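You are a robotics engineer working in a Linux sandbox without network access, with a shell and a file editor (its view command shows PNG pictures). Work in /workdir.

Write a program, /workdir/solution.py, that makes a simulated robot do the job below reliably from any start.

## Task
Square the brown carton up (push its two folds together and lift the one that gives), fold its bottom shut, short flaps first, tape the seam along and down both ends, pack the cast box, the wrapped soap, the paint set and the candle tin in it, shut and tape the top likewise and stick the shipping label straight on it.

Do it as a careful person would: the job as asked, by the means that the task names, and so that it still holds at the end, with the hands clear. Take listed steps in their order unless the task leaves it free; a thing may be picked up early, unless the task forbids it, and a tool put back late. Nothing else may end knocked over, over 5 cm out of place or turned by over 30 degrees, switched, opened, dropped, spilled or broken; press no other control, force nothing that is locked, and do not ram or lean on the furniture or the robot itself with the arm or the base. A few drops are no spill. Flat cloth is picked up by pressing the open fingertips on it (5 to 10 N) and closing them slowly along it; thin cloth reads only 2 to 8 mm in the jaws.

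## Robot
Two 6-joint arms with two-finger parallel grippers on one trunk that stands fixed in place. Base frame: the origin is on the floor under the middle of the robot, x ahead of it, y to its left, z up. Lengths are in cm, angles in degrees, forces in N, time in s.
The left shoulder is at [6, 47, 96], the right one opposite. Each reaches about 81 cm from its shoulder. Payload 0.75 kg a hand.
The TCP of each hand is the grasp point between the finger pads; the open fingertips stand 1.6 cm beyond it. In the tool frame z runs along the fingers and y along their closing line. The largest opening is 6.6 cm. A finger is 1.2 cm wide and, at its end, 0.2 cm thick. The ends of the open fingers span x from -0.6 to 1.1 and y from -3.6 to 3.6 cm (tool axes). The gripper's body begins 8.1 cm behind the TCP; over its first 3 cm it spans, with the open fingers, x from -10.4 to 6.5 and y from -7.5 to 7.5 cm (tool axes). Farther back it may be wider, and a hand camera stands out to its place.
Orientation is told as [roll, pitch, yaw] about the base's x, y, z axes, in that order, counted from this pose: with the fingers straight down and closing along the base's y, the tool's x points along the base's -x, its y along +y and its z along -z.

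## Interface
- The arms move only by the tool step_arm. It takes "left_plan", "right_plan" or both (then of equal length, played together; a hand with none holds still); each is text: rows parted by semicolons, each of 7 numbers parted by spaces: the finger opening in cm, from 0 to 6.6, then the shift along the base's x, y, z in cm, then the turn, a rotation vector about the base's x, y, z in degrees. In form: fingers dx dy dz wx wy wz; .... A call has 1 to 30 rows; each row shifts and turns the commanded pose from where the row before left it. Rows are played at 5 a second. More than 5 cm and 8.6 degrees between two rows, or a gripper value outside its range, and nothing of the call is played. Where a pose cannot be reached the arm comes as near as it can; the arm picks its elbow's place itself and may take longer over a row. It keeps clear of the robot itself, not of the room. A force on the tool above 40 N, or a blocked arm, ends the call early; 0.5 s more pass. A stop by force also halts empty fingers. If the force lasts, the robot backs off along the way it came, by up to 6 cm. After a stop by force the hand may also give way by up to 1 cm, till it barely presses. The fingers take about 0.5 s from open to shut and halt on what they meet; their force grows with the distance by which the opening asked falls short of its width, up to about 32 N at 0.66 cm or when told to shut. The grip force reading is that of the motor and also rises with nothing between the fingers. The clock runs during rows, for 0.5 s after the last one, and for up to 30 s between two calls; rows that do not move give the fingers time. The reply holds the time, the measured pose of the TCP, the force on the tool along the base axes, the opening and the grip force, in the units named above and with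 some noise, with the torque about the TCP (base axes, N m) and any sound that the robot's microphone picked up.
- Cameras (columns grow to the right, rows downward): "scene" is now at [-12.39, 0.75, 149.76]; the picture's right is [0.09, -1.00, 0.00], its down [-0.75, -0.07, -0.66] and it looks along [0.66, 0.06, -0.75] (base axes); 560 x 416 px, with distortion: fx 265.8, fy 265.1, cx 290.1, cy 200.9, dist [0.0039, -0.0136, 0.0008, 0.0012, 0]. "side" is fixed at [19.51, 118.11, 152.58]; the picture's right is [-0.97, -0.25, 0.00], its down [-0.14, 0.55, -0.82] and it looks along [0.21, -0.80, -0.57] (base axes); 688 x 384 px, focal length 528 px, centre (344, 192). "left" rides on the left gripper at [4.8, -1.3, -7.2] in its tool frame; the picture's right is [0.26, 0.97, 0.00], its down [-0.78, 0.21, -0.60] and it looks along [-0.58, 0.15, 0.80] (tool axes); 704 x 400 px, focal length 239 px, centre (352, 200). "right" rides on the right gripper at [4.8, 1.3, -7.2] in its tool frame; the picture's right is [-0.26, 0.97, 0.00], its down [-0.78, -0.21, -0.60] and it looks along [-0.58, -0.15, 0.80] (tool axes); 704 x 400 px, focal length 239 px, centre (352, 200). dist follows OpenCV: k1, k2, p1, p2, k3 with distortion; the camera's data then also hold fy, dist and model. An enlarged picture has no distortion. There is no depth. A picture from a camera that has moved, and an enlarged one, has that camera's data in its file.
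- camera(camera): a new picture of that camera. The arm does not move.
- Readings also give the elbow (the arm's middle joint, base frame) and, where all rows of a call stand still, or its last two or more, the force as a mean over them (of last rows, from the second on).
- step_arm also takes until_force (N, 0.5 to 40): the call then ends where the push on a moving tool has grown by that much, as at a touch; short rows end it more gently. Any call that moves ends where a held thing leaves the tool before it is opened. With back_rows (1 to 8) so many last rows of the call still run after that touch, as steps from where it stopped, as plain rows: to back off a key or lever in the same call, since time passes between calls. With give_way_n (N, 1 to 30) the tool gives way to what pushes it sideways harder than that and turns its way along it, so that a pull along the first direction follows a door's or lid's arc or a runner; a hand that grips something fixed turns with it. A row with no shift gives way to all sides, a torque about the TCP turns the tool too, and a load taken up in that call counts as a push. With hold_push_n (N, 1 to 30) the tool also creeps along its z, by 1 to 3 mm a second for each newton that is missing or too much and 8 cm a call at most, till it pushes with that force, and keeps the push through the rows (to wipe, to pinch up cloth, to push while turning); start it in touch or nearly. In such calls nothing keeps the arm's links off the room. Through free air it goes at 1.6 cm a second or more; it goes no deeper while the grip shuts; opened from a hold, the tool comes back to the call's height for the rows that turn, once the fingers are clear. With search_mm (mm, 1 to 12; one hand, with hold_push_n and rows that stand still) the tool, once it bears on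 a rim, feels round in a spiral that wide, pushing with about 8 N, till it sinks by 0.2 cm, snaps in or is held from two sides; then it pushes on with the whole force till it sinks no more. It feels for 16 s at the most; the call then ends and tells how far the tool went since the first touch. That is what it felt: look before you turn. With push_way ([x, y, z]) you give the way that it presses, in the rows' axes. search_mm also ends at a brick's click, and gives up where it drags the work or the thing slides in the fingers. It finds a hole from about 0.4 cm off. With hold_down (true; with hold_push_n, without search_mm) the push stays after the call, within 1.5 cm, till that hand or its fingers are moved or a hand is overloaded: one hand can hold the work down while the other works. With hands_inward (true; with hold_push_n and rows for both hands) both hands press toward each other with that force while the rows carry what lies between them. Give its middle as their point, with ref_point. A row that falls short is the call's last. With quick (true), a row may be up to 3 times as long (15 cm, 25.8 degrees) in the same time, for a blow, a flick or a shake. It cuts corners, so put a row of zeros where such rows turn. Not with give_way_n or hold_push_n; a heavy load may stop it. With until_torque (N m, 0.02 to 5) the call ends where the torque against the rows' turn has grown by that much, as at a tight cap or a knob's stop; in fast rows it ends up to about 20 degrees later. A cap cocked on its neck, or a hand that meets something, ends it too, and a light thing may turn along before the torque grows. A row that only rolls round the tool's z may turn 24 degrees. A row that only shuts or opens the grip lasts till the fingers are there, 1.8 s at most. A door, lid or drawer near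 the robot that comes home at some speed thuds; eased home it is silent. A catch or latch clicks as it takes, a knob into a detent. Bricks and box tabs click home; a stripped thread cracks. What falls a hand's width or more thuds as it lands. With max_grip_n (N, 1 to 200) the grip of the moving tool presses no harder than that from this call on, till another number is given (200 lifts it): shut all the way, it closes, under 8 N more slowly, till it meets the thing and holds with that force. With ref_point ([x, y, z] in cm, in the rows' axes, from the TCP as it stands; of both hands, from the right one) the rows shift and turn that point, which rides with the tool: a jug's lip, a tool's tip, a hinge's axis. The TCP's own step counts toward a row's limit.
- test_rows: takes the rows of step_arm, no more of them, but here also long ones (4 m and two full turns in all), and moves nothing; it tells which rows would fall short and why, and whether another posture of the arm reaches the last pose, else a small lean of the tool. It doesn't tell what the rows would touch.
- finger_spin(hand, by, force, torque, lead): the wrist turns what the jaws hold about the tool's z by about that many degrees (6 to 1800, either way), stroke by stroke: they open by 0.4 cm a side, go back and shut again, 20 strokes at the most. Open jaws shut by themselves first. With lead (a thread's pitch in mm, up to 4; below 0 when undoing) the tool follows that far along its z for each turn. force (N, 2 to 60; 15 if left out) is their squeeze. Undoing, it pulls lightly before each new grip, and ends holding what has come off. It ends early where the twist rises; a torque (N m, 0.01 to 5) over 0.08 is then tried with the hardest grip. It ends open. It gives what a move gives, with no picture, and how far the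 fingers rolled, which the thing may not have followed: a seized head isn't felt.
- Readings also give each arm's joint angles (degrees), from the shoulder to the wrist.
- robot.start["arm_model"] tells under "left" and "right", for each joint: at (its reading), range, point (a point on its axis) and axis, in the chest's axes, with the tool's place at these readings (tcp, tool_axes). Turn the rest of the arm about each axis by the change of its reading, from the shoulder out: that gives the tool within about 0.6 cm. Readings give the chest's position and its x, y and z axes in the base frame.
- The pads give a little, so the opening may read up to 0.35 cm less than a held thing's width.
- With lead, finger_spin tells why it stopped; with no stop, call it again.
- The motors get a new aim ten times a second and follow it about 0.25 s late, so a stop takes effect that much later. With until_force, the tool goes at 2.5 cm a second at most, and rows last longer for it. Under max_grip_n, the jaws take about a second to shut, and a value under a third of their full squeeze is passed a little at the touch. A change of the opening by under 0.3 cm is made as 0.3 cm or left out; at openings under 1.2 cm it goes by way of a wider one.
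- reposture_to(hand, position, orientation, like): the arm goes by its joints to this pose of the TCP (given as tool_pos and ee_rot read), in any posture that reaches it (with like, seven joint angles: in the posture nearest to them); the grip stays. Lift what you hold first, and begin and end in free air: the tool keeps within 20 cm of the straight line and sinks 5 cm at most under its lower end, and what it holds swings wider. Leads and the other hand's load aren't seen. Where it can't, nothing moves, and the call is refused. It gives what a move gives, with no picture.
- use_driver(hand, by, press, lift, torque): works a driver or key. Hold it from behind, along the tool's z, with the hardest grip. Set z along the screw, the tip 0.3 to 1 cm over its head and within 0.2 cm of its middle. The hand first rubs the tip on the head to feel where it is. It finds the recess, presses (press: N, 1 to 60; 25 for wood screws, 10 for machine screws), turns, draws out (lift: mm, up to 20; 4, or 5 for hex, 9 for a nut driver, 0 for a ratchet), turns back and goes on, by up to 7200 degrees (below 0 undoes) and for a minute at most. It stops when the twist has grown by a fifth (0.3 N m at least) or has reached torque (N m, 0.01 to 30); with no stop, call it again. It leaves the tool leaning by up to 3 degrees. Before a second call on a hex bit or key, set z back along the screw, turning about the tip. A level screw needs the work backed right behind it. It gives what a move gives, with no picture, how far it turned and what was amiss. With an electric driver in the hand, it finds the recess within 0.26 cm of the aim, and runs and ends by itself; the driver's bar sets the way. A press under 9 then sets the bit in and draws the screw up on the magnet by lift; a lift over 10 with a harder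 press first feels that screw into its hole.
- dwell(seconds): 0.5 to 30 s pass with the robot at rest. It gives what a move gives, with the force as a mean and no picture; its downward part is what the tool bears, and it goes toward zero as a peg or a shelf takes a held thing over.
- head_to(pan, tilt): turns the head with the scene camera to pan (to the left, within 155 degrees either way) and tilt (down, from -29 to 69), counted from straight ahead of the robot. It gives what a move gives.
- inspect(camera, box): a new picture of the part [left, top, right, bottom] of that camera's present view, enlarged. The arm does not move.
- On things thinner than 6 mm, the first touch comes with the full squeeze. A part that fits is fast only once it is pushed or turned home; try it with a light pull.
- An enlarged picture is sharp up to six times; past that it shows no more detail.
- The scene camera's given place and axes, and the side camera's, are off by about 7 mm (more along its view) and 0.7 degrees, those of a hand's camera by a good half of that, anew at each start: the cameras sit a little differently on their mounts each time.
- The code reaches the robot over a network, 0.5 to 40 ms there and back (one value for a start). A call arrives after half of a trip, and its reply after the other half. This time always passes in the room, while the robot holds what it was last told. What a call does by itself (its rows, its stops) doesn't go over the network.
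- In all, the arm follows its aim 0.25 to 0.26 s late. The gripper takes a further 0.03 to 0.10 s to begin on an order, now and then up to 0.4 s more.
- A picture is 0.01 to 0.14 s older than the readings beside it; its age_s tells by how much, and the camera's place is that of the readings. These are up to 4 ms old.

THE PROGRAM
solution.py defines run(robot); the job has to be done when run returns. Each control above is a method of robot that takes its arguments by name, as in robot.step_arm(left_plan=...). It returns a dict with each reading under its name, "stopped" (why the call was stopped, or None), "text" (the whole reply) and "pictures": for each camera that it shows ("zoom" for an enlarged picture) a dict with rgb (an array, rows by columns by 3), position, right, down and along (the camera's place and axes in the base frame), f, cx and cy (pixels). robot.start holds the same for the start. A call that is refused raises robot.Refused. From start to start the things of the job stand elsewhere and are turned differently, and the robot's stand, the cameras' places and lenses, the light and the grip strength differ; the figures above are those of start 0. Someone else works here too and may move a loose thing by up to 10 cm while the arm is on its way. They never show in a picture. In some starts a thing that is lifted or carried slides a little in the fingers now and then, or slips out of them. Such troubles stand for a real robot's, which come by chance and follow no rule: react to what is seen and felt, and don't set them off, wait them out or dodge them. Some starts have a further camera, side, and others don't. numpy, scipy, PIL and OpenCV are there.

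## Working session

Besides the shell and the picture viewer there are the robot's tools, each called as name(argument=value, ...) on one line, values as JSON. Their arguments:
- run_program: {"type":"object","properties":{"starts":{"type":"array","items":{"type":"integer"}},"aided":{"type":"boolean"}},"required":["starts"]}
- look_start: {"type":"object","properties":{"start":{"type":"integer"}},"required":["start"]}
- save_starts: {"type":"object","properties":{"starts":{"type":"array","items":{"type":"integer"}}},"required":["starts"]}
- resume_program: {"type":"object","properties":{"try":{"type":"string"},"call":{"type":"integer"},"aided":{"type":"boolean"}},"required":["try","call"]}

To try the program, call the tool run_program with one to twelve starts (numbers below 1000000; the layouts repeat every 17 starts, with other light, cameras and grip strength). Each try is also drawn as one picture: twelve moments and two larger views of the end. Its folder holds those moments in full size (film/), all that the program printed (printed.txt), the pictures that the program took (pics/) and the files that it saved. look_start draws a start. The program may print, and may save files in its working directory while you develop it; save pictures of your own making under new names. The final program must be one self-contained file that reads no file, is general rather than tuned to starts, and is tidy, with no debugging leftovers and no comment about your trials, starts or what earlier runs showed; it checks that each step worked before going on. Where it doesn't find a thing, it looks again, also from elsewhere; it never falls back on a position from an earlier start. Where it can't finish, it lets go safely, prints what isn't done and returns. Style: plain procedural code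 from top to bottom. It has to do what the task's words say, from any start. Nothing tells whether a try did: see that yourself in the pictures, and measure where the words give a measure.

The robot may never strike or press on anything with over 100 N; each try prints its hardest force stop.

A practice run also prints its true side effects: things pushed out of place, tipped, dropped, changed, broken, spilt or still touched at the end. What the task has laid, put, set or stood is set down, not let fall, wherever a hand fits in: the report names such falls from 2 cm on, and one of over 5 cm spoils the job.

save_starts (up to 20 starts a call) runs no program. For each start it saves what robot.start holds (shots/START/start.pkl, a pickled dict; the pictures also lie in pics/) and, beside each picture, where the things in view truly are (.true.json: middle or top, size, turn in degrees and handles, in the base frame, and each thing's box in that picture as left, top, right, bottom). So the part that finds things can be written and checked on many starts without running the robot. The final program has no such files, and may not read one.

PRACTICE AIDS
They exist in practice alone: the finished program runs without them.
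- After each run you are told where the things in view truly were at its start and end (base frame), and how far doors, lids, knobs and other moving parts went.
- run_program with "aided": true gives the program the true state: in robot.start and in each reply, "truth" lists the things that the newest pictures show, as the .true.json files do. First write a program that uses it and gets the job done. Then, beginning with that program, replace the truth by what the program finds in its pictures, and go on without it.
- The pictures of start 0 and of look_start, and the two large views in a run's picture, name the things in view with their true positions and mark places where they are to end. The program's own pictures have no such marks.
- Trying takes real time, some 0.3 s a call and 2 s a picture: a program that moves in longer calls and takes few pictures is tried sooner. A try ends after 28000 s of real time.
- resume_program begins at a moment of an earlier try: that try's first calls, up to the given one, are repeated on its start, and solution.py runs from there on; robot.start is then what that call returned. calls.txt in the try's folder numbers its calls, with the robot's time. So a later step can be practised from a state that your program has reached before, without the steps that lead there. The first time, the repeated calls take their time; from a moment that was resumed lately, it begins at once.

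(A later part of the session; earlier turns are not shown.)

```bash
cd /workdir && cat dev/src/10_base.py
```

```text
"""Squares, closes, tapes, packs and labels a carton with two arms and the head camera."""
from types import SimpleNamespace

import cv2
import numpy as np
from scipy.ndimage import binary_fill_holes
from scipy.optimize import least_squares
from scipy.spatial.transform import Rotation

HANDS = ("left", "right")
SIDE = {"left": 1, "right": -1}
UP = np.array([0.0, 0.0, 1.0])
TABLE = 74.0
OPEN = 6.6

S = SimpleNamespace()  # all that the program has been told or has found out


class Trouble(Exception):
    """A step that cannot be finished."""


# ---------------------------------------------------------------- geometry
def turn(vector):
    return Rotation.from_rotvec(np.radians(vector)).as_matrix()


def turn_of(R):
    return np.degrees(Rotation.from_matrix(R).as_rotvec())


def cos_sin(angle):
    return np.cos(np.radians(angle)), np.sin(np.radians(angle))


def rx(angle):
    c, s = cos_sin(angle)
    return np.array([[1, 0, 0], [0, c, -s], [0, s, c]])


def ry(angle):
    c, s = cos_sin(angle)
    return np.array([[c, 0, s], [0, 1, 0], [-s, 0, c]])


def rz(angle):
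    c, s = cos_sin(angle)
    return np.array([[c, -s, 0], [s, c, 0], [0, 0, 1]])


def wrap(angle, period=360):
    return (angle + period / 2) % period - period / 2


def spot(place, u, v, z):
    """The point at height z, u along and v across a place (x, y, heading)."""
    return np.array([place[0], place[1], 0]) + rz(place[2]) @ (u, v, z)


def lean(heading, dip, roll=0):
    """Hand axes: fingers toward a heading, dip degrees under level; at roll 0 the hand camera is below."""
    return rz(heading) @ ry(dip + 90) @ rz(roll)


def shifted(pose, by):
    return pose[0] + np.asarray(by, float), pose[1]


def backed(pose, cm):
    return shifted(pose, -cm * pose[1][:, 2])


# ---------------------------------------------------------------- the arms (a pose is fingertip, hand axes)
SHOULDER = {"left": np.array([6.0, 47, 96]), "right": np.array([6.0, -47, 96])}
UPPER_ARM, FOREARM = np.array([5.955, 0, 30.0]), 30.0
TCP_TO_TIP = np.array([0.25, 0, 1.6])
WRIST_TO_TIP = TCP_TO_TIP + (0, 0, 19.98)
LOWEST = np.array([-175, -104, 26, -175, 10, -175])
HIGHEST = np.array([175, 70, 178, 175, 126, 175])
PLAY = np.array([0.2, 0.82, 0.5, 0, 0, 0])  # how far each joint trails its aim
PARKED = {h: (np.array([27, 56 * SIDE[h], 104.0]), lean(0, 90)) for h in HANDS}


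def forward(h, q):
    s = -SIDE[h]
    R = rz(s * q[0]) @ ry(q[1])
    elbow = SHOULDER[h] + R @ UPPER_ARM
    R = R @ ry(q[2])
    wrist = elbow + R[:, 2] * FOREARM
    R = R @ rz(s * q[3]) @ ry(q[4]) @ rz(s * q[5])
    return wrist + R @ WRIST_TO_TIP, R


def inverse(h, pose):
    """Joint angles for a pose; one that is too far gives the stretched arm."""
    s, upper = -SIDE[h], np.linalg.norm(UPPER_ARM)
    w = pose[0] - pose[1] @ WRIST_TO_TIP - SHOULDER[h]
    bend = np.arccos(np.clip((w @ w - upper**2 - FOREARM**2) / (2 * upper * FOREARM), -1, 1))
    slant = np.arctan2(UPPER_ARM[0], UPPER_ARM[2])
    rise = np.arctan2(np.hypot(w[0], w[1]), w[2]) - np.arctan2(FOREARM * np.sin(bend), upper + FOREARM * np.cos(bend))
    q1, q2, q3 = np.degrees([np.arctan2(w[1], w[0]), rise - slant, bend + slant])
    M = (rz(q1) @ ry(q2 + q3)).T @ pose[1]
    q4, q5, q6 = np.degrees([np.arctan2(M[1, 2], M[0, 2]), np.arccos(np.clip(M[2, 2], -1, 1)),
                             np.arctan2(M[2, 1], -M[2, 0])])
    return np.array([s * q1, q2, q3, s * q4, q5, s * q6])


def reach(h, pose):
    """Degrees that the joint nearest to its end has left in a pose."""
    q = inverse(h, pose) - S.zero[h]
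    return min((q - LOWEST).min(), (HIGHEST - q).min())


def read_joints(h):
    roll, pitch, yaw = S.reply[h + "_ee_rot"]
    R = rz(yaw) @ ry(pitch) @ rx(roll) @ ry(180)
    return inverse(h, (np.array(S.reply[h + "_tool_pos"]) + R @ TCP_TO_TIP, R))


def where(h):
    return forward(h, read_joints(h) + S.zero[h])


def opening(h):
    return S.reply[h + "_width"]


def behind(h):
    """From the commanded fingertip to the true one."""
    return where(h)[0] - S.goal[h][0]


def ask(control, **arguments):
    reply = getattr(S.robot, control)(**arguments)
    if "left_tool_pos" in reply:
        S.reply = {name: value for name, value in reply.items() if name != "pictures"}
    S.heard += "".join(line for line in reply["text"].splitlines() if line.startswith("heard"))
    return reply


def anchor(h):
    """Count the next rows from where the hand has come to rest."""
    S.goal[h] = where(h)
    S.aim[h] = forward(h, read_joints(h) + S.lag[h])


def rows_for(h, path):
    rows, q = [], inverse(h, S.goal[h])
    for pose in path:
        before, q = q, inverse(h, pose)
        S.lag[h] = np.clip(S.lag[h] + np.clip(8 * (q - before), -PLAY, PLAY), -PLAY, PLAY)
        (p0, R0), (p1, R1) = S.aim[h], forward(h, q - S.zero[h] + S.lag[h])
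        step = (p1 - R1 @ TCP_TO_TIP) - (p0 - R0 @ TCP_TO_TIP)
        rows.append(" ".join("%.3f" % v for v in (S.width[h], *step, *turn_of(R1 @ R0.T))))
        S.goal[h], S.aim[h] = pose, (p1, R1)
    return "; ".join(rows)


def play(paths, **options):
    """Play one pose a row for each hand; tells whether all rows ran."""
    count = max(len(path) for path in paths.values())
    paths = {h: path + [path[-1]] * (count - len(path)) for h, path in paths.items()}
    for part in np.array_split(np.arange(count), -(-count // 30)):
        plans = {h + "_plan": rows_for(h, [paths[h][i] for i in part]) for h in paths}
        reply = ask("step_arm", **plans, **options)
        if reply["stopped"] or "out of reach" in reply["text"]:
            for h in paths:
                S.lag[h] = np.zeros(6)
                anchor(h)
            return False
    return True


def press(left=None, right=None, cm=0.8, degrees=5, **options):
    """Straight lines through poses, counted from the last command, so that a push is kept."""
    stops = {h: [v] if isinstance(v, tuple) else v for h, v in zip(HANDS, (left, right)) if v is not None}
    last, paths = {h: S.goal[h] for h in stops}, {h: [] for h in stops}
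    for i in range(max(len(v) for v in stops.values())):
        ahead = {h: v[min(i, len(v) - 1)] for h, v in stops.items()}
        legs = {h: (ahead[h][0] - last[h][0], turn_of(ahead[h][1] @ last[h][1].T)) for h in stops}
        count = int(max(max(np.linalg.norm(d) / cm, np.linalg.norm(w) / degrees) for d, w in legs.values()) + 0.99)
        for h, (d, w) in legs.items():
            paths[h] += [(last[h][0] + d * t, turn(w * t) @ last[h][1]) for t in np.linspace(0, 1, max(count, 1) + 1)[1:]]
        last = ahead
    return play(paths, **options)


def move(left=None, right=None, cm=2.5, **options):
    """Straight lines through free air."""
    for h, stops in zip(HANDS, (left, right)):
        if stops is not None:
            anchor(h)
    return press(left, right, cm=cm, degrees=6, **options)


def lift(cm, *hands):
    return press(**{h: shifted(S.goal[h], cm * UP) for h in hands}, cm=2)


def back_off(ways):
    return move(**{h: shifted(where(h), way) for h, way in ways.items()})


def jaws(force=200, **widths):
    S.width.update(widths)
    return play({h: [S.goal[h]] * 2 for h in widths}, max_grip_n=force)


def per_hand(steps):
    """A list of {hand: pose} as {hand: list of poses}."""
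    return {h: [step[h] for step in steps] for h in steps[0]}


# ---------------------------------------------------------------- keeping clear
def grid(xs, ys, zs):
    return np.array([(x, y, z) for x in xs for y in ys for z in zs], float)


HAND_BODY = np.vstack([grid((-2, 2), (-7.5, -4, 0, 4, 7.5), (-8.6, -11)), grid((4, 6.5), (-2, 2), (-9.7, -13)),
                       grid((-6.5, -9, -11.5), (-2.2, 2.2), (-11, -15)), grid((-3, 3), (-3, 3), (-16, -21, -25))])
ROOM = {"table": ((40, 0, 0), 200, 200, TABLE), "deck": ((-12.5, 0, 0), 30, 62, 83.0),
        "leaflet": ((83, 0, 0), 20, 100, 125.0)}  # each a block: place, half length, half width, top


def hand_points(pose, width, load=()):
    fingers = [(x * (0.4 + 0.33 * d), y * (width / 2 + 0.2 + 0.3 * d), -d)
               for d in (0, 2.5, 5, 7.5) for x in (-1, 1) for y in (-1, 1)]
    return pose[0] + np.vstack([fingers, HAND_BODY, *load]) @ pose[1].T


def clearance(points, blocks):
    gaps = [99.0]
    for place, half_length, half_width, top in blocks:
        local = np.abs((points - spot(place, 0, 0, 0)) @ rz(place[2]))
        gaps.append(np.max([local[:, 0] - half_length, local[:, 1] - half_width, points[:, 2] - top], axis=0).min())
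    return min(gaps)


def apart(a, b):
    return np.linalg.norm(a[:, None] - b[None], axis=2).min()


def joint_path(h, poses):
    path = []
    for a, b in zip(poses, poses[1:]):
        qa, qb = inverse(h, a), inverse(h, b)
        fine = [forward(h, qa + (qb - qa) * t) for t in np.linspace(0, 1, 13)]
        size = max(max(np.linalg.norm(p[0] - o[0]) / 3.6, np.linalg.norm(turn_of(p[1] @ o[1].T)) / 7)
                   for o, p in zip(fine, fine[1:]))
        count = int(max(12 * size, np.abs(qb - qa).max() / 9)) + 1
        path += [forward(h, qa + (qb - qa) * t) for t in np.linspace(0, 1, count + 1)[1:]]
    return path


def route(h, goal, others):
    """The first of some ways to a pose that keeps clear of all things and of the other hand's points."""
    def room(pose):
        points = hand_points(pose, max(S.width[h], opening(h)), S.load[h])
        return min(clearance(points, S.blocks.values()), apart(points, others) - 2.5)

    start, best = where(h), (-99, None)
    enough = min(2.5, room(start) - 0.3, room(goal) - 0.3)
    out = np.array([-0.4, SIDE[h], 0.6])
    detours = [(0 * UP, 0 * UP)] + [(a * d, b * d) for d in (5 * UP, 10 * UP, 8 * out, 16 * UP, 15 * out)
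                                    for a, b in ((1, 0), (0, 1), (1, 1))]
    for middle in ([], [PARKED[h]]):
        for first, last in detours:
            poses = [start] + [shifted(start, first)] * bool(first.any()) + middle
            poses += [shifted(goal, last)] * bool(last.any()) + [goal]
            if all(reach(h, pose) > 0 for pose in poses[1:-1]):
                path = joint_path(h, poses)
                gap = min(room(pose) for pose in path)
                if gap >= enough:
                    return path
                best = max(best, (gap, path), key=lambda pair: pair[0])
    if best[0] < min(0, enough - 1):
        raise Trouble("the %s hand finds no free way" % h)
    return best[1]


def travel(**goals):
    """Bring the hands to poses by free ways, together where they cannot meet."""
    def points(h, pose):
        return hand_points(pose, S.width[h], S.load[h])

    paths = {}
    for h, other in (HANDS, HANDS[::-1]):
        if h in goals:
            anchor(h)
            paths[h] = route(h, goals[h], points(other, goals.get(other) or where(other)))
    turns = [paths]
    if len(paths) == 2:
        count = max(len(path) for path in paths.values())
        both = {h: path + [path[-1]] * (count - len(path)) for h, path in paths.items()}
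        if min(apart(points("left", a), points("right", b)) for a, b in zip(*both.values())) < 4:
            turns = [{"right": route("right", PARKED["right"], points("left", where("left")))},
                     {"left": paths["left"]}, {"right": joint_path("right", [PARKED["right"], goals["right"]])}]
    for part in turns:
        if not play(part):
            return False
    return True


def park(*hands):
    return travel(**{h: PARKED[h] for h in hands or HANDS})
```

```bash
cd /workdir && cat dev/src/20_camera.py dev/src/40_see.py
```

```text
# ---------------------------------------------------------------- the head camera
def corrected(picture, error=None):
    """The picture with its camera's place and axes as they truly are."""
    error = S.camera_error if error is None else error
    axes = turn(error[3:]) @ np.column_stack([picture["right"], picture["down"], picture["along"]])
    return dict(picture, eye=picture["position"] + error[:3], axes=axes)


def project(picture, points):
    local = (np.atleast_2d(points) - picture["eye"]) @ picture["axes"]
    return local[:, :2] / local[:, 2:] * picture["f"] + (picture["cx"], picture["cy"])


def on_level(picture, pixels, z):
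    flat = (np.atleast_2d(pixels) - (picture["cx"], picture["cy"])) / picture["f"]
    rays = np.column_stack([flat, np.ones(len(flat))]) @ picture["axes"].T
    return picture["eye"] + rays * ((z - picture["eye"][2]) / rays[:, 2:])


def zoom(point, radius):
    """An enlarged picture that shows radius cm above and below a point."""
    view = corrected(S.view)
    rows, columns = S.view_size
    u, v = project(view, point)[0]
    high = min(view["f"] * radius / ((point - view["eye"]) @ view["axes"][:, 2]), rows / 2 - 1)
    wide = high * columns / rows
    u, v = np.clip(u, wide, columns - wide), np.clip(v, high, rows - high)
    box = [int(u - wide), int(v - high), int(u + wide), int(v + high)]
    return corrected(ask("inspect", camera="scene", box=box)["pictures"]["zoom"])


def aim_head(pan, tilt):
    ask("head_to", pan=pan, tilt=tilt)
    picture = ask("camera", camera="scene")["pictures"]["scene"]
    S.view_size = picture["rgb"].shape[:2]
    S.view = {name: value for name, value in picture.items() if name != "rgb"}


def begin(robot):
    S.robot, S.heard, S.places, S.taken = robot, "", {}, set()
    S.reply = {name: value for name, value in robot.start.items() if name != "pictures"}
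    S.zero, S.lag = ({h: np.zeros(6) for h in HANDS} for _ in range(2))
    S.goal, S.aim, S.width, S.load = {}, {}, {h: OPEN for h in HANDS}, {h: [] for h in HANDS}
    S.camera_error, S.table_tone = np.zeros(6), np.array([-0.08, -0.18, 5.25])
    S.blocks = dict(ROOM, unknown=((40, 0, 0), 200, 200, TABLE + 8))
    for h in HANDS:
        anchor(h)
    aim_head(0, 42)


# ---------------------------------------------------------------- finding things
COLOURS = {  # logarithms of red to green, blue to green and brightness, each against those of the table top
    "table": [(0, 0, 0), (-0.02, -0.05, -0.4), (-0.03, -0.08, -0.8)],
    "white": [(0.09, 0.15, 0.3), (0.05, 0.13, 0.05), (0.11, 0.04, -0.3)],
    "pink": [(0.13, 0.22, 0.05), (0.27, 0.2, 0.1), (0.43, 0.17, -0.4)],
    "yellow": [(0.12, -0.39, 0.2), (0.06, -0.25, 0.05), (0.23, -0.69, -0.6)],
    "green": [(-0.27, -0.24, -0.5), (-0.2, -0.15, -0.1)],
    "brown": [(0.34, -0.17, 0), (0.16, -0.15, 0), (0.33, -0.24, -0.6), (0.35, -0.25, -1.2)],
    "orange": [(0.43, -0.48, -0.6), (0.38, -0.45, -0.1), (0.65, -0.4, -0.5)],
    "red": [(0.85, 0, -0.9), (1.05, 0, -0.7), (0.7, 0.05, -0.5)],
    "dark": [(0.08, 0.08, -1.0), (0.07, 0.17, -0.7), (0.12, 0.1, -1.6), (0.22, -0.15, -2.0)]}
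MISTAKEN = {"pink": "white", "yellow": "brown", "orange": "yellow", "brown": "orange"}  # what glare makes of a colour


def cuboid(length, width, bottom, top, u=0, v=0):
    return grid((u - length / 2, u + length / 2), (v - width / 2, v + width / 2), (bottom, top))


def drum(radius, bottom, top, u=0, v=0):
    return np.array([(u + radius * np.cos(a), v + radius * np.sin(a), z)
                     for a in np.arange(24) * np.pi / 12 for z in (bottom, top)])


GOODS = {"wrapped soap": (7.8, 5.2, 2.6), "paint set": (9.2, 3.4, 3.2), "cast box": (8.4, 5.4, 3.0),
         "candle tin": (5.4, 5.4, 3.7)}
SHAPES = {  # a shape is a list of convex parts, each with its colour
    name: [(colour, cuboid(*GOODS[name][:2], z, TABLE + GOODS[name][2])) for z in (TABLE, TABLE + GOODS[name][2])]
    for name, colour in (("wrapped soap", "pink"), ("paint set", "yellow"), ("cast box", "white"))}
SHAPES["candle tin"] = [("white", drum(2.25, 77.7, 77.7)), ("green", drum(2.7, TABLE, 77.7))]
SHAPES["feeder"] = [("white", cuboid(11.4, 7.6, 81.5, 81.5, u=-2.6)), ("dark", cuboid(11.6, 11.8, TABLE, 81.4))]
SHAPES["tape gun"] = [("red", drum(3.7, 79.5, 79.5, 3.8, 0.75)), ("orange", drum(5.45, 74.4, 79.3, 3.8, 0.75)),
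                      ("red", cuboid(13, 2.1, 75.3, 78.5, -8.8, -1.72))]
FOOTPRINTS = {name: [(0, 0, *size)] for name, size in GOODS.items()}  # u, v, length, width, height
FOOTPRINTS["feeder"] = [(0, 0, 12, 11.8, 7.5), (-6, 0, 4.6, 7.6, 7.5)]
FOOTPRINTS["tape gun"] = [(3.8, 0.75, 10.4, 10.4, 5.8), (-8.8, -1.72, 13, 2.4, 4.6), (11.5, -3.5, 7.6, 5.6, 5.6)]
CUBE = cuboid(6, 6, -3, 3)


def view(point, radius):
    """An enlarged picture with its colours named; what the robot itself hides has no name."""
    picture = zoom(np.array(point, float), radius)
    image = np.log(cv2.GaussianBlur(picture["rgb"].astype(np.float32), (0, 0), 1) + 8)
    tones = np.dstack([image[..., 0] - image[..., 1], image[..., 2] - image[..., 1], image[..., 1]])
    greenish = tones[(tones[..., 1] < -0.08) & (tones[..., 2] > 4.4)]
    if len(greenish) > 1000:
        greenish = greenish[greenish[:, 0] < np.percentile(greenish[:, 0], 10) + 0.05]
        if np.median(greenish[:, 0]) < 0.03:
            S.table_tone = np.median(greenish, axis=0)
    names, samples = zip(*[(i, tone) for i, kind in enumerate(COLOURS.values()) for tone in kind])
    weights = np.float32([1, 1, 0.22])
    gaps = [((tones - np.float32(S.table_tone + tone)) * weights) ** 2 @ ONES for tone in samples]
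    picture["colours"] = np.array(names, np.uint8)[np.argmin(gaps, axis=0)]
    picture["bare"] = cv2.morphologyEx(np.uint8(picture["colours"] == 0) & (tones[..., 2] > S.table_tone[2] - 0.6),
                                       cv2.MORPH_OPEN, np.ones((5, 5)))
    picture["slopes"] = slopes(picture)
    hide(picture, grid((-5, 17.9), (-65, 65), (83,)))
    for h in HANDS:
        points = hand_points(where(h), opening(h))
        forearm = np.vstack([backed(where(h), 21)[0] + CUBE, S.reply[h + "_elbow"] + CUBE])
        for part in (points[:16][0::2], points[:16][1::2], points[16:], forearm):
            hide(picture, part)
    return picture


def outline(picture, points):
    return cv2.convexHull(np.float32(project(picture, points)))[:, 0]


def hide(picture, points):
    cv2.fillConvexPoly(picture["colours"], np.int32(outline(picture, points)), 255)


def placed(points, place):
    return points @ rz(place[2]).T + (place[0], place[1], 0)


def pixels_at(picture, points, places):
    """Where points of a shape appear for each of many places: two tables, of columns and of rows."""
    u, v, z = points.T
    terms = np.column_stack([*cos_sin(places[:, 2]), places[:, :2], np.ones(len(places))]).astype(np.float32)
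    local = [terms @ np.float32([a[0] * u + a[1] * v, a[1] * u - a[0] * v, a[0] + 0 * u, a[1] + 0 * u,
                                 a[2] * z - a @ picture["eye"]]) for a in picture["axes"].T]
    return [local[i] / local[2] * np.float32(picture["f"]) + np.float32(picture[c]) for i, c in enumerate(("cx", "cy"))]


def inner_points(picture, shape, place):
    """For each part, points in it that no earlier part of another colour covers."""
    parts = []
    for i, (colour, corners) in enumerate(shape):
        points = np.random.default_rng(0).dirichlet(np.full(len(corners), 1.2 / len(corners)), 80) @ corners
        points += 0.06 * (corners.mean(axis=0) - points)
        for other, cover in shape[:i]:
            if other != colour:
                points = points[depth_in(picture, placed(cover, place), placed(points, place)) < 0]
        parts.append((colour, points))
    return parts


def rim_points(picture, shape, place):
    """Points just inside and just outside a brown shape's outline."""
    points, ways = edge_points(picture, shape, place, inner=False)
    points, ways = placed(points[::3], place), ways[::3]
    pixels, scale = project(picture, points), picture["f"] / np.linalg.norm(points[0] - picture["eye"])
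    rims = [np.vstack([on_level(picture, pixels + ways * scale * side * cm, points[:, 2:]) for cm in (0.5, 1.6)])
            for side in (-1, 1)]
    return [(colour, (rim - spot(place, 0, 0, 0)) @ rz(place[2])) for colour, rim in zip(("brown", None), rims)]


def depth_in(picture, corners, points):
    """How many pixels deep points appear inside the outline of a part."""
    hull = outline(picture, corners)
    return np.array([cv2.pointPolygonTest(hull, tuple(pixel), True) for pixel in project(picture, points)])


def colour_fit(picture, parts, places):
    """For each place, the share of a shape's points with the right colour; hidden ones count a little."""
    shares = []
    for colour, points in parts:
        seen = cv2.remap(picture["colours"], *pixels_at(picture, points, places), cv2.INTER_NEAREST, borderValue=255)
        worth = np.full(256, 0.4, np.float32)
        worth[:len(COLOURS)] = [name != "brown" if colour is None else (name == colour) + 0.5 * (name == MISTAKEN.get(colour))
                                for name in COLOURS]
        shares.append(worth[seen].mean(axis=1))
    return np.mean(shares, axis=0)


def edge_points(picture, shape, place, inner=True):
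    """Points along the outlines of a shape's parts, with the way across the outline in the picture."""
    points, ways = [], []
    for i, (_, corners) in enumerate(shape):
        pixels = project(picture, placed(corners, place))
        hull = cv2.convexHull(np.float32(pixels), returnPoints=False)[:, 0]
        for a, b in zip(hull, np.roll(hull, -1)):
            along = pixels[b] - pixels[a]
            count = int(np.linalg.norm(along) / 5) + 1
            line = np.linspace(corners[a], corners[b], 2 * count + 1)[1::2]
            for _, other in [] if inner else shape[:i] + shape[i + 1:]:
                line = line[depth_in(picture, placed(other, place), placed(line, place)) < 1] if len(line) else line
            points += list(line)
            ways += [np.array([along[1], -along[0]]) / (np.linalg.norm(along) + 1e-6)] * len(line)
    return np.array(points), np.float32(ways)


def edge_fit(picture, points, ways, places):
    """For each place, how sharply the picture changes across these outline points."""
    pixels = pixels_at(picture, points, places)
    right, down = (cv2.remap(slope, *pixels, cv2.INTER_LINEAR) for slope in picture["slopes"])
    slope = right * ways[:, :1] + down * ways[:, 1:]
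    tint = slope - (slope @ ONES)[..., None] / 3
    shown = cv2.remap(picture["colours"], *pixels, cv2.INTER_NEAREST, borderValue=255) != 255
    return np.where(shown, np.tanh(4 * np.sqrt(slope**2 @ ONES) + 12 * np.sqrt(tint**2 @ ONES)), 0.2).mean(axis=1)


def around(place, cm, step, degrees, turn_step):
    shifts, turns = np.arange(-cm, cm + 0.001, step), np.arange(-degrees, degrees + 0.001, turn_step)
    return np.stack(np.meshgrid(shifts, shifts, turns), axis=-1).reshape(-1, 3) + place


def best_of(places, fit):
    return places[np.argmax(np.concatenate([fit(part) for part in np.array_split(places, len(places) // 4000 + 1)]))]


def locate(picture, shape, near, cm, degrees):
    """The place, within so many cm and degrees of one, at which a shape fits the picture, and how well (0 to 1)."""
    place, inner = np.array(near, float), shape[0][0] != "brown"
    size = np.ptp(np.vstack([corners for _, corners in shape])[:, :2], axis=0).max()
    samples, stride = (inner_points, 12) if inner else (rim_points, 5)
    for span in ((cm, max(1, cm / 14), degrees, min(stride, degrees / 2) + 1e-6), (1.5, 0.5, min(stride, degrees), stride / 4)):
        parts = samples(picture, shape, place)
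        place = best_of(around(place, *span), lambda places: colour_fit(picture, parts, places))
    twist = min(70 / size, degrees / 2)
    for step, count in ((0.2, 5), (0.06, 3)):
        points, ways = edge_points(picture, shape, place, inner)
        place = best_of(around(place, step * count, step, step * count * twist, step * twist + 1e-6),
                        lambda places: edge_fit(picture, points, ways, places) + 0.5 * colour_fit(picture, parts, places))
    return place, colour_fit(picture, samples(picture, shape, place), place[None])[0]


def look_over_table():
    """Find the near edge of the table and the foot of the leaflet's board."""
    picture = view((50, -8, TABLE), 36)
    xs = np.arange(20, 90, 0.5)
    ys = np.arange(-50, 30, 0.5)
    pixels = pixels_at(picture, grid((0,), ys, (TABLE,)), grid(xs, (0,), (0,)))
    bare = cv2.remap(picture["bare"], *pixels, cv2.INTER_NEAREST).mean(axis=1)
    board = np.isin(cv2.remap(picture["colours"], *pixels, cv2.INTER_NEAREST), (1, 2))
    edge = xs[np.argmax(bare > 0.08)]
    row = np.argmax((board.mean(axis=1) > 0.3) & (xs > edge + 30) | (xs == xs[-1]))
    foot, middle = xs[row] - 1, np.median(ys[board[row:row + 4].any(axis=0)]) if board[row].any() else 0
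    S.blocks["leaflet"] = ((foot + 20, middle, 0), 20, 25, 104.0)
    S.table_x = (edge if edge > 24 else 18, foot)
    log('table', S.table_x, middle, D.truth.get('leaflet', {}).get('centre'))  #dev


def note(name, place):
    S.places[name] = place
    for i, (u, v, length, width, height) in enumerate(FOOTPRINTS[name]):
        S.blocks[name, i] = ((*spot(place, u, v, 0)[:2], place[2]), length / 2, width / 2, TABLE + height)


def forget(name):
    S.places.pop(name, None)
    S.blocks = {key: block for key, block in S.blocks.items() if key[0] != name}


LYING = {"feeder": (1, 0, 60), "tape gun": (-1, 30, 60), "paint set": (-1, 0, 90), "candle tin": (1, 0, 0),
         "wrapped soap": (1, 0, 90), "cast box": (1, 0, 90)}  # side of the table, usual heading and its range


def survey(side):
    """Find all that lies on one side of the table; tells what is missing."""
    middle, missing = np.mean(S.table_x), []
    picture = view((middle + 1, 30 * side - 6, TABLE + 2), 27)
    table = cv2.convexHull(cv2.findNonZero(picture["bare"]))
    for name, (on_side, heading, degrees) in LYING.items():
        if on_side == side and name not in S.taken:
            if name == "cast box":
                picture["colours"][cv2.fillConvexPoly(0 * picture["bare"], table, 1) == 0] = 255
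                hide(picture, grid((S.table_x[1], 95), (-60, 60), (TABLE,)))
            place, fit = locate(picture, SHAPES[name], (middle, 30 * side - 6, heading), 30, degrees)
            log('  saw', name, place, round(float(fit), 2), true_error(name, place))  #dev
            if fit < 0.55:
                missing.append(name)
                continue
            note(name, place)
            for _, corners in SHAPES[name]:
                hide(picture, placed(corners, place))
    return missing


def survey_again(side):
    """Survey a side, and where something is missing once more with the hands parked."""
    missing = survey(side)
    if missing:
        park()
        missing = survey(side)
    if set(missing) - set(S.places):
        raise Trouble("I do not find the " + ", ".join(missing))
```

```bash
cd /workdir && cat dev/src/50_plan.py dev/src/60_square.py dev/src/99.py build lg dev/spy.py dev/extra.py dev/world.py
```

```text
# ---------------------------------------------------------------- choosing where to work
def slack(steps, least=-99, **widths):
    """The least room (cm) that hands in these steps, each {hand: pose}, leave to things and to the ends of reach."""
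    blocks, room = [block for key, block in S.blocks.items() if key not in ("table", "carton")], 99
    for step in steps:
        for h, pose in step.items():
            room = min(room, reach(h, pose) / 4)
            if room > least:
                room = min(room, clearance(hand_points(pose, widths.get(h, OPEN), S.load[h]), blocks))
            if room <= least:
                return room
    return room


def floor_room(points, places):
    """The least room (cm) around points of the carton in these places."""
    blocks = [block for key, block in S.blocks.items() if key not in ("table", "carton", "deck")]
    points = np.vstack([placed(points, place) for place in places])
    high = points[points[:, 2] > TABLE + 2]
    return min(clearance(points, blocks), clearance(high, [ROOM["deck"]]) - 1 if len(high) else 99)


def sheet(length, width, zs, v=0):
    return grid(np.linspace(-length / 2, length / 2, 9), v + np.linspace(-width / 2, width / 2, int(width / 2.6) + 2), zs)


def choose(options, room_of, enough=2.0):
    """Of (cost, option) pairs the cheapest one with enough room, or else a cheap one with much."""
    best, best_worth = None, -99
    for cost, option in sorted(options, key=lambda pair: pair[0]):
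        if enough - cost <= best_worth:
            break
        worth = min(room_of(option, best_worth + cost), enough) - cost
        if worth > best_worth:
            best, best_worth, room = option, worth, worth + cost
    log('  chose', best, 'room %.1f' % room)  #dev
    return best, room


def least_of(least, *rooms):
    """The least value of some functions, but no more of them called than it takes to fall under a bound."""
    room = 99
    for measure in rooms:
        room = min(room, measure())
        if room <= least:
            break
    return room


def places_near(place, headings):
    """Places all over the middle of the table, with a cost for the way there."""
    spots = grid(np.arange(S.table_x[0] + 9, min(S.table_x[1] - 8, 52), 1.5), np.arange(-24, 14, 1.5), headings)
    return [(0.03 * np.hypot(*(p - place)[:2]) + 0.004 * abs(p[2] - place[2]), p) for p in spots]


# ---------------------------------------------------------------- squaring the carton up
HALF_LENGTH, HALF_WIDTH, HALF_HEIGHT, FLAP = 11.1, 7.65, 4.8, 7.4
FLAT = sheet(24.4, 37.2, (TABLE + 0.5,), v=-7.5)
TUBE = sheet(24.4, 22.6, (TABLE + 0.5, TABLE + 8))
OVERHANG = np.array([(u, side * (11.3 + d), TABLE + d) for u in np.linspace(-12, 12, 7) for d in (2, 4, 7) for side in (1, -1)])


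def across(place, v):
    return np.r_[spot(place, 0, v, 0)[:2], place[2]]


def tube_shape(angle):
    """The lying carton, its side walls risen by an angle."""
    c, s = cos_sin(angle)
    return [("brown", np.vstack([cuboid(24.4, 22.3, TABLE, TABLE), cuboid(24.4, 22.3, *[TABLE + 0.3 + 15.1 * s] * 2, v=-15 * c)]))]


def see_tube(near, cm, degrees, angles=range(2, 99, 8)):
    """Find the lying carton; tells the angle at which its side walls stand."""
    picture = view(spot(near, 0, -5, TABLE + 5), 19 + cm)
    fits = [(*locate(picture, tube_shape(angle), near, cm, degrees), angle) for angle in angles]
    place, fit, angle = max(fits, key=lambda found: found[1])
    log('  tube', angle, true_error('flat carton', place), '%.2f' % fit, flaps())  #dev
    if fit < 0.62:
        raise Trouble("I do not find the carton")
    c, s = cos_sin(angle)
    S.carton, S.blocks["carton"] = place, (across(place, -7.5 * c), 12.3, 11.3 + 7.5 * c, TABLE + 0.5 + 15.1 * s)
    return angle


def at_left_fold(place, dip=68, gap=0):
    return spot(place, 0, 11.4 + gap, TABLE + 0.6 * cos_sin(dip)[0]), lean(min(place[2] - 90, -92), dip)


def under_right_fold(place, angle, gap=0):
    c, s = cos_sin(angle)
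    radius = np.interp(angle, (0, 20), (14.4, 13.9)) + 1.8 * gap
    return spot(place, 0, -11.3 - radius * c, TABLE + 0.25 + radius * s), lean(place[2] + 90, np.interp(angle, (30, 75), (60, 47)))


def astride_right_fold(place, angle, gap=0):
    """One finger under the side wall, which has risen by an angle; the other comes down on the upper wall."""
    c, s = cos_sin(angle)
    v = -8.45 - 14.7 * c + 3.3 / np.tan(np.radians(max(angle, 60)))
    z = TABLE - 1.25 + 14.7 * s + np.interp(angle, (50, 80), (1.5, 0))
    return spot(place, 0, v - 1.8 * gap, z), lean(place[2] + 90, 60, 90)


def side_flaps(place, dip, tipped, out=0):
    """The hands on the tube's two near side flaps, with the tube tipped toward standing."""
    c, s = cos_sin(tipped)
    z = TABLE + 21.2 * s + 12 * c
    return {h: backed((spot(place, 4.35 * s - 9 * c, HALF_LENGTH * SIDE[h], z), lean(place[2], dip + tipped)), out)
            for h in HANDS}


def dragging(place, h):
    return {h: (spot(place, 0, -7.5 + 7 * SIDE[h], TABLE + 0.45), lean(place[2] + 45 * SIDE[h], 90))}


def plan_squaring(may_drag):
    """Where to drag the flat carton, and where to steer it while its walls rise."""
    def room_of(option, least):
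        flat, tube = option
        return least_of(least, lambda: flat[0] - S.table_x[0] - 7, lambda: floor_room(TUBE, [tube]) + 0.5,
                        lambda: floor_room(FLAT, np.linspace(S.carton, flat, 5)[1:]) + 1 if flat is not S.carton else 9,
                        lambda: floor_room(OVERHANG, [tube]) + 1,
                        lambda: slack([{"left": at_left_fold(flat, gap=1), "right": under_right_fold(flat, 0, 1)},
                                       {"left": at_left_fold(tube, 41), "right": astride_right_fold(tube, 136)},
                                       {"left": at_left_fold(tube, 54), "right": astride_right_fold(tube, 34, 2)}], least, left=0),
                        lambda: slack([side_flaps(tube, 32, 0)], least),
                        lambda: max(slack([dragging(p, h) for p in (S.carton, flat)]) for h in HANDS) + 1)

    flats = [(0, S.carton)] + [(cost + 0.6, place) for cost, place in places_near(S.carton, (S.carton[2],))
                               if may_drag and np.hypot(*(place - S.carton)[:2]) > 2]
    steers = [(0.015 * abs(slide) + 0.008 * abs(by), slide, by) for slide in (0, 3, 6, 9, 12) for by in {0, round(5 - S.carton[2])}]
    return choose([(cost + more, (flat, across(flat, -slide) + (0, 0, by))) for cost, flat in flats
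                   for more, slide, by in steers], room_of, 1.2)[0]


def drag_flat_carton(place):
    h = max(HANDS, key=lambda h: slack([dragging(p, h) for p in (S.carton, place)]))
    start, end = dragging(S.carton, h)[h], dragging(place, h)[h]
    way = (end[0] - start[0]) / np.linalg.norm(end[0] - start[0])
    S.width[h] = OPEN
    if travel(**{h: shifted(start, 5 * UP)}) and move(**{h: shifted(start, 1.5 * UP)}) and press(**{h: start}, cm=0.5):
        st('on', h)  #dev
        press(**{h: shifted(end, way)}, cm=1.2)
    st('dragged', h)  #dev
    lift(3, h)


def raise_walls(place, tube, risen, right_hand):
    """Push the folds together and take the right one up till the side walls stand; the left hand must end low."""
    dip = 41 if slack([{"left": at_left_fold(place, 41, 1)}], left=0) > 0.5 else 68
    start = {"left": at_left_fold(place, dip, 1), "right": right_hand(place, risen, 1 + (risen > 0))}
    steps = [(place, dip, angle) for angle in np.linspace(risen, max(risen, 56), 9)]
    steps += [(p, dip, max(risen, 56)) for p in np.linspace(place, tube, 4)] + [(tube, 41, angle) for angle in range(62, 93, 6)]
    S.width.update(left=0, right=OPEN)
    return (travel(**{h: shifted(pose, 6 * UP) for h, pose in start.items()})
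            and move(**{h: shifted(pose, UP) for h, pose in start.items()})
            and press(**{h: shifted(pose, -0.1 * UP) for h, pose in start.items()}, cm=0.4)
            and press(at_left_fold(place, dip), right_hand(place, risen), cm=0.5)
            and (st('in') or 1)  #dev
            and press([at_left_fold(p, d) for p, d, _ in steps], [right_hand(p, a) for p, _, a in steps], cm=1.1, degrees=4))


def fold_walls_over(tube):
    """Fold the side walls as far as they go, as they spring back by half a right angle."""
    st('92')  #dev
    press(left=[shifted(backed(S.goal["left"], cm), up * UP) for cm, up in ((3, 0.5), (9, 3), (14, 12))], cm=1.8)
    if press(right=[astride_right_fold(tube, angle) for angle in range(96, 137, 5)], cm=1):
        st('136', 'right')  #dev
        ask("dwell", seconds=10)
        press(right=[shifted(astride_right_fold(tube, angle, 0.4), UP) for angle in range(130, 69, -5)], cm=1.4)


def square_up():
    near, cm, degrees, drags = (np.mean(S.table_x) - 4, -3, 10), 18, 40, 0
    for _ in range(4):
        angle = see_tube(near, cm, degrees)
        if angle > 70:
            return
        near, tube = plan_squaring(angle < 8 and drags < 2)
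        if near is not S.carton:
            drag_flat_carton(near)
            drags += 1
        elif angle < 8:
            if raise_walls(near, tube, 0, under_right_fold):
                st('92')  #dev
                press(right=[under_right_fold(tube, angle, 0.5) for angle in range(85, 24, -10)], cm=1.5)
            near, S.blocks["carton"] = tube, (across(tube, -6), 12.3, 17, TABLE + 12)
        else:
            if raise_walls(near, tube, angle, astride_right_fold):
                fold_walls_over(tube)
            near, S.blocks["carton"] = tube, (tube, 12.3, 14, TABLE + 15.6)
        back_off({h: rz(near[2]) @ (0, 2 * SIDE[h], 4) for h in HANDS if where(h)[0][2] < 92})
        park()
        cm, degrees = 13, 30
    raise Trouble("the carton does not square up")


def plan_standing():
    def room_of(option, least):
        place, dip = option
        steps = [side_flaps(S.carton + (place - S.carton) * t, dip, 90 * t) for t in (1, 0, 0.5)]
        return least_of(least, lambda: place[0] - S.table_x[0] - 8.5, lambda: slack(steps, least),
                        lambda: floor_room(sheet(15.6, 22.6, (TABLE + 0.5, TABLE + 8)), [place]))

    return choose([(cost + 0.005 * (32 - dip), (place, dip)) for cost, place in places_near(S.carton, (0, 10, 20, 30))
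                   for dip in (32, 20, 8)], room_of, 1.5)[0]


def stand_on_end():
    """Take the tube by two flaps and stand it up, the bottom end on top."""
    place, dip = plan_standing()
    S.width.update(left=4.5, right=4.5)
    travel(**{h: shifted(pose, 6 * UP) for h, pose in side_flaps(S.carton, dip, 0, out=6.5).items()})
    move(**per_hand([{h: shifted(pose, 1.5 * UP) for h, pose in side_flaps(S.carton, dip, 0, out=5.5).items()},
                     side_flaps(S.carton, dip, 0)]), cm=1.5)
    jaws(force=14, left=0, right=0)
    st('gripped')  #dev
    steps = [{h: shifted(pose, min(2.5, 12 * t) * UP) for h, pose in side_flaps(S.carton + (place - S.carton) * t, dip, 90 * t).items()}
             for t in np.linspace(0, 1, 21)[1:]]
    press(**per_hand(steps), cm=1.6, degrees=4.8)
    press(**side_flaps(place, dip, 90), cm=0.6)
    st('stood')  #dev
    jaws(left=3.5, right=3.5)
    move(**{h: (S.goal[h][0] + 7 * UP, lean(place[2], min(100, dip + 80))) for h in HANDS})
    S.carton = place + (0, 0, 90)
    S.blocks["carton"] = (S.carton, 11.5, 8, TABLE + 24.6)
    park()


def look_around():
    del S.blocks["unknown"]
    look_over_table()
    for side in (1, -1):
        survey_again(side)


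STEPS = [("cal", calibrate), ("look", look_around), ("square", square_up), ("stand", stand_on_end)]
#!/usr/bin/env python3
"""build [final] | build [RUN STEP] [-u LAST]; lines ending in #dev are dropped from the final"""
import sys,glob,pickle,os,re
os.chdir('/workdir'); a=sys.argv[1:]
src=''.join(open(f).read() for f in sorted(glob.glob('dev/src/*.py')))
clean=''.join(l for l in src.splitlines(True) if not l.rstrip().endswith('#dev')).rstrip()+'\n'
open('dev/sol.py','w').write(clean)
if a==['final']: open('solution.py','w').write(clean); compile(clean,'s','exec'); print('final',len(clean.splitlines()),'lines'); sys.exit()
until=None; resume=None
if '-u' in a: i=a.index('-u'); until=int(a[i+1]); a=a[:i]+a[i+2:]
if a:
    run=os.path.basename(sorted(glob.glob('runs/'+a[0]+('' if '_' in a[0] else '*')))[0]); resume=(run,int(a[1]))
    print('try',run,'call',pickle.load(open('runs/%s/ck/%02d.pkl'%resume,'rb'))['n'])
src+='\nimport sys; sys.path.insert(0,"/workdir/dev")\nfrom spy import log,st,D,flaps,drive\nexec(open("/workdir/dev/extra.py").read())\ndef run(robot): drive(robot,globals(),%r,%r)\n'%(resume,until)
compile(src,'s','exec'); open('solution.py','w').write(src)
#!/bin/bash
# lg [grep -v pattern]: logs of the newest run number
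n=$(ls runs | tail -1 | cut -c1-3); for d in runs/${n}_*; do echo "#### $d"; grep -v "${1:-zzzz}" $d/log.txt | cut -c1-${2:-170}; done
"""dev harness: logs, keeps pictures and truth, checkpoints between steps"""
import os,pickle,sys,time,traceback,shutil,numpy as np,cv2
np.set_printoptions(precision=2,suppress=True,linewidth=170)
D=type('D',(),{})(); D.n=0; D.truth={}; D.tag=''; D.hist=[]
def log(*a):
    with open('log.txt','a') as f: print('%3d'%D.n,*a,file=f)
QUIET=('left_','right_','clock','chest','head','left joints','right joints','stops so far','stopped in')
class Spy:
    def __init__(s,robot,M): s.r=robot; s.M=M; s.start=robot.start; s.Refused=robot.Refused; s.note(robot.start)
    def note(s,r):
        if 'clock' in r: D.clock=r['clock']
        for t in r.get('truth',[]): D.truth[t['name']]=dict(t,t=D.clock,n=D.n)
    def __getattr__(s,name):
        def f(**kw):
            r=getattr(s.r,name)(**kw); S=s.M['S']
            if name!='test_rows': D.n+=1
            s.note(r); who='<'.join(x.name for x in traceback.extract_stack()[::-1] if x.name not in('f','ask','play','press','move','zoom','<lambda>','<listcomp>','<dictcomp>'))
            who='<'.join(who.split('<')[:2])
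            D.hist.append(dict(n=D.n,name=name,who=who,kw=kw,r={k:v for k,v in r.items() if k not in('pictures','truth')},goal=dict(getattr(S,'goal',{}))))
            if name=='step_arm':
                extra=[l[:150] for l in r['text'].split('\n') if not l.startswith(QUIET)]
                if r['stopped'] or extra: log('  !',who,(r['stopped'] or '').replace('stopped in ','').replace('the force on the tool','F')[:60],extra or '')
            for k,c in r.get('pictures',{}).items():
                if name=='step_arm': continue
                os.makedirs('my',exist_ok=True); b='my/%03d_%s_%s'%(D.n,k[0],who.replace('<','-'))
                cv2.imwrite(b+'.png',c['rgb'][:,:,::-1])
                pickle.dump(dict({a:v for a,v in c.items() if a!='rgb'},truth=dict(D.truth),S={a:v for a,v in vars(S).items() if a!='robot'},n=D.n),open(b+'.pkl','wb'))
            return r
        return f
def f1(v,d=1): return '('+','.join('%.*f'%(d,x) for x in v)+')'
def flaps():
    s=[''.join(w[0] if w!='back' else 'k' for w in n.split()[2:])+'=%.0f'%t['now'] for n,t in D.truth.items() if n.startswith('brown carton ') and 'now' in t and t['n']==D.n and abs(t['now'])>3 and 'back wall' not in n]
    b=D.truth.get('brown carton')
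    return ' '.join(sorted(s,key=lambda x:(x[1],x[0])))+(' | %s %.0f %.0f'%(f1(b['centre']),b['yaw'],b['tilt']) if b and b['n']==D.n else '')
def st(tag,*hs,pos=False):
    M=D.M; S=M['S']
    log(tag,*['%s%s e%s F%s%s'%(h[0],f1(M['where'](h)[0]) if pos else '',f1(M['behind'](h)),f1(S.reply[h+'_force'],0),' w%.1f'%S.reply[h+'_width'] if S.reply[h+'_width']<6.3 else '') for h in hs or M['HANDS']],flaps())
def drive(robot,M,resume=None,until=None):
    S=M['S']; D.M=M; steps=M['STEPS']; names=[s[0] if isinstance(s[0],str) else s[0].__name__ for s in steps]; k=0; D.clock=0; os.makedirs('ck',exist_ok=True); t0=time.time()
    if resume:
        for f in os.listdir(f'/workdir/runs/{resume[0]}/ck'): 
            if int(f[:2])<=resume[1]: shutil.copy(f'/workdir/runs/{resume[0]}/ck/{f}','ck')
        k=resume[1]; ck=pickle.load(open('ck/%02d.pkl'%k,'rb')); vars(S).update(ck['S']); D.n=ck['n']; D.truth=ck['truth']; S.robot=Spy(robot,M)
    else: M['begin'](Spy(robot,M))
    try:
        for i in range(k,len(steps) if until is None else until+1):
            pickle.dump(dict(S={a:v for a,v in vars(S).items() if a!='robot'},n=D.n,truth=D.truth),open('ck/%02d.pkl'%i,'wb'))
            log('== %d %s  t=%.0f wall=%.0f'%(i,names[i],D.clock,time.time()-t0)); steps[i][1]()
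        pickle.dump(dict(S={a:v for a,v in vars(S).items() if a!='robot'},n=D.n,truth=D.truth),open('ck/%02d.pkl'%(i+1),'wb')); log('== END t=%.0f wall=%.0f'%(D.clock,time.time()-t0),flaps())
    except Exception as e:
        log('FAILED',repr(e),flaps(),'' if type(e).__name__=='Trouble' else ''.join(traceback.format_exc().splitlines(True)[-8:]))
    finally: pickle.dump(D.hist,open('hist.pkl','wb'))
def load(b):
    b=b[:-4] if b[-4]=='.' else b; c=pickle.load(open(b+'.pkl','rb')); c['rgb']=cv2.imread(b+'.png')[:,:,::-1].copy(); return c

TN={'feeder':'label feeder','tape gun':'red tape gun','flat carton':'brown carton'}
def true_error(name,p):
    t=D.truth.get(TN.get(name,name))
    if not t or t['n']!=D.n: return ''
    return 'err %s'%np.r_[p[:2]-t['centre'][:2],wrap(p[2]-t['yaw']-90*(name in('feeder','flat carton')),180)*(name!='candle tin')]
def true_carton(p=None):
    T=D.truth; b=T.get('brown carton'); t=T.get('brown carton inside')
    if not b or not t or b['n']!=D.n: return None
    f=np.array(b['centre'],float); n=rz(b['yaw']+90)[:2,0]; n=n*np.sign(n@(np.array(t['top'][:2])-f[:2]))
    c=np.r_[f[:2]+7.65*n,180+wrap(b['yaw'],180)]
    return c if p is None else np.r_[p[:2]-c[:2],wrap(p[2]-c[2],180)]
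"""true layouts for offline planning"""
import sys,pickle,glob,time; sys.path.insert(0,'/workdir/dev')
import sol; from sol import *; from spy import load
np.set_printoptions(precision=1,suppress=True,linewidth=190)
N={'feeder':'label feeder','tape gun':'red tape gun'}
def truths():
    try: return pickle.load(open('/workdir/dev/truths.pkl','rb'))
    except OSError: pass
    from layouts import things
    T={s:dict(things(s)) for s in range(17)}
    for f in glob.glob('/workdir/runs/06[34]_*/my/*survey*.pkl'): T[int(f.split('start')[1].split('/')[0])%17].update(pickle.load(open(f,'rb'))['truth'])
    pickle.dump(T,open('/workdir/dev/truths.pkl','wb')); return T
def setup(s):
    T=truths()[s]
    if s==16: T={'label feeder':dict(centre=[52,28],yaw=-90),'red tape gun':dict(centre=[48,-42],yaw=30),**T}
    pass; S.zero={h:np.zeros(6) for h in HANDS}; S.load={h:[] for h in HANDS}; S.places={}; S.taken=set(); S.blocks=dict(ROOM); S.width={h:OPEN for h in HANDS}
    for n in LYING:
        t=T.get(N.get(n,n))
        if t: note(n,np.r_[t['centre'][:2],t['yaw']+90*(n=='feeder')])
        else: print('no',n)
    foot=T['leaflet']['centre'][0]-10.5 if 'leaflet' in T else 62+14*(s==0); S.table_x=(32 if s==0 else 18,foot); S.blocks['leaflet']=((foot+20,T['leaflet']['centre'][1] if 'leaflet' in T else T['brown carton']['centre'][1]-5,0),20,25,104.)
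    t=T['brown carton']; S.carton=np.r_[t['centre'][:2],t['yaw']+90]
_c=sol.choose; ROOMS=[]
def ch(*a):
    r=_c(*a); ROOMS.append(r[1]); return r
sol.choose=ch
def why(steps,tag=''):
    for i,st in enumerate(steps):
        for h,pose in st.items():
            pts=hand_points(pose,OPEN,S.load[h]); c={k:clearance(pts,[b]) for k,b in S.blocks.items() if k not in('table','carton')}; k=min(c,key=c.get)
            q=inverse(h,pose); r=reach(h,pose)
            if c[k]<1.5 or r<6: print('    ',tag,i,h,'reach %.0f'%r,q.round(0) if r<6 else '',k,'%.1f'%c[k])
def whyf(points,places,tag=''):
    P=np.vstack([placed(points,p) for p in places]); c={k:clearance(P,[b]) for k,b in S.blocks.items() if k not in('table','carton')}; print('    ',tag,{k:round(float(v),1) for k,v in c.items() if v<2})
```

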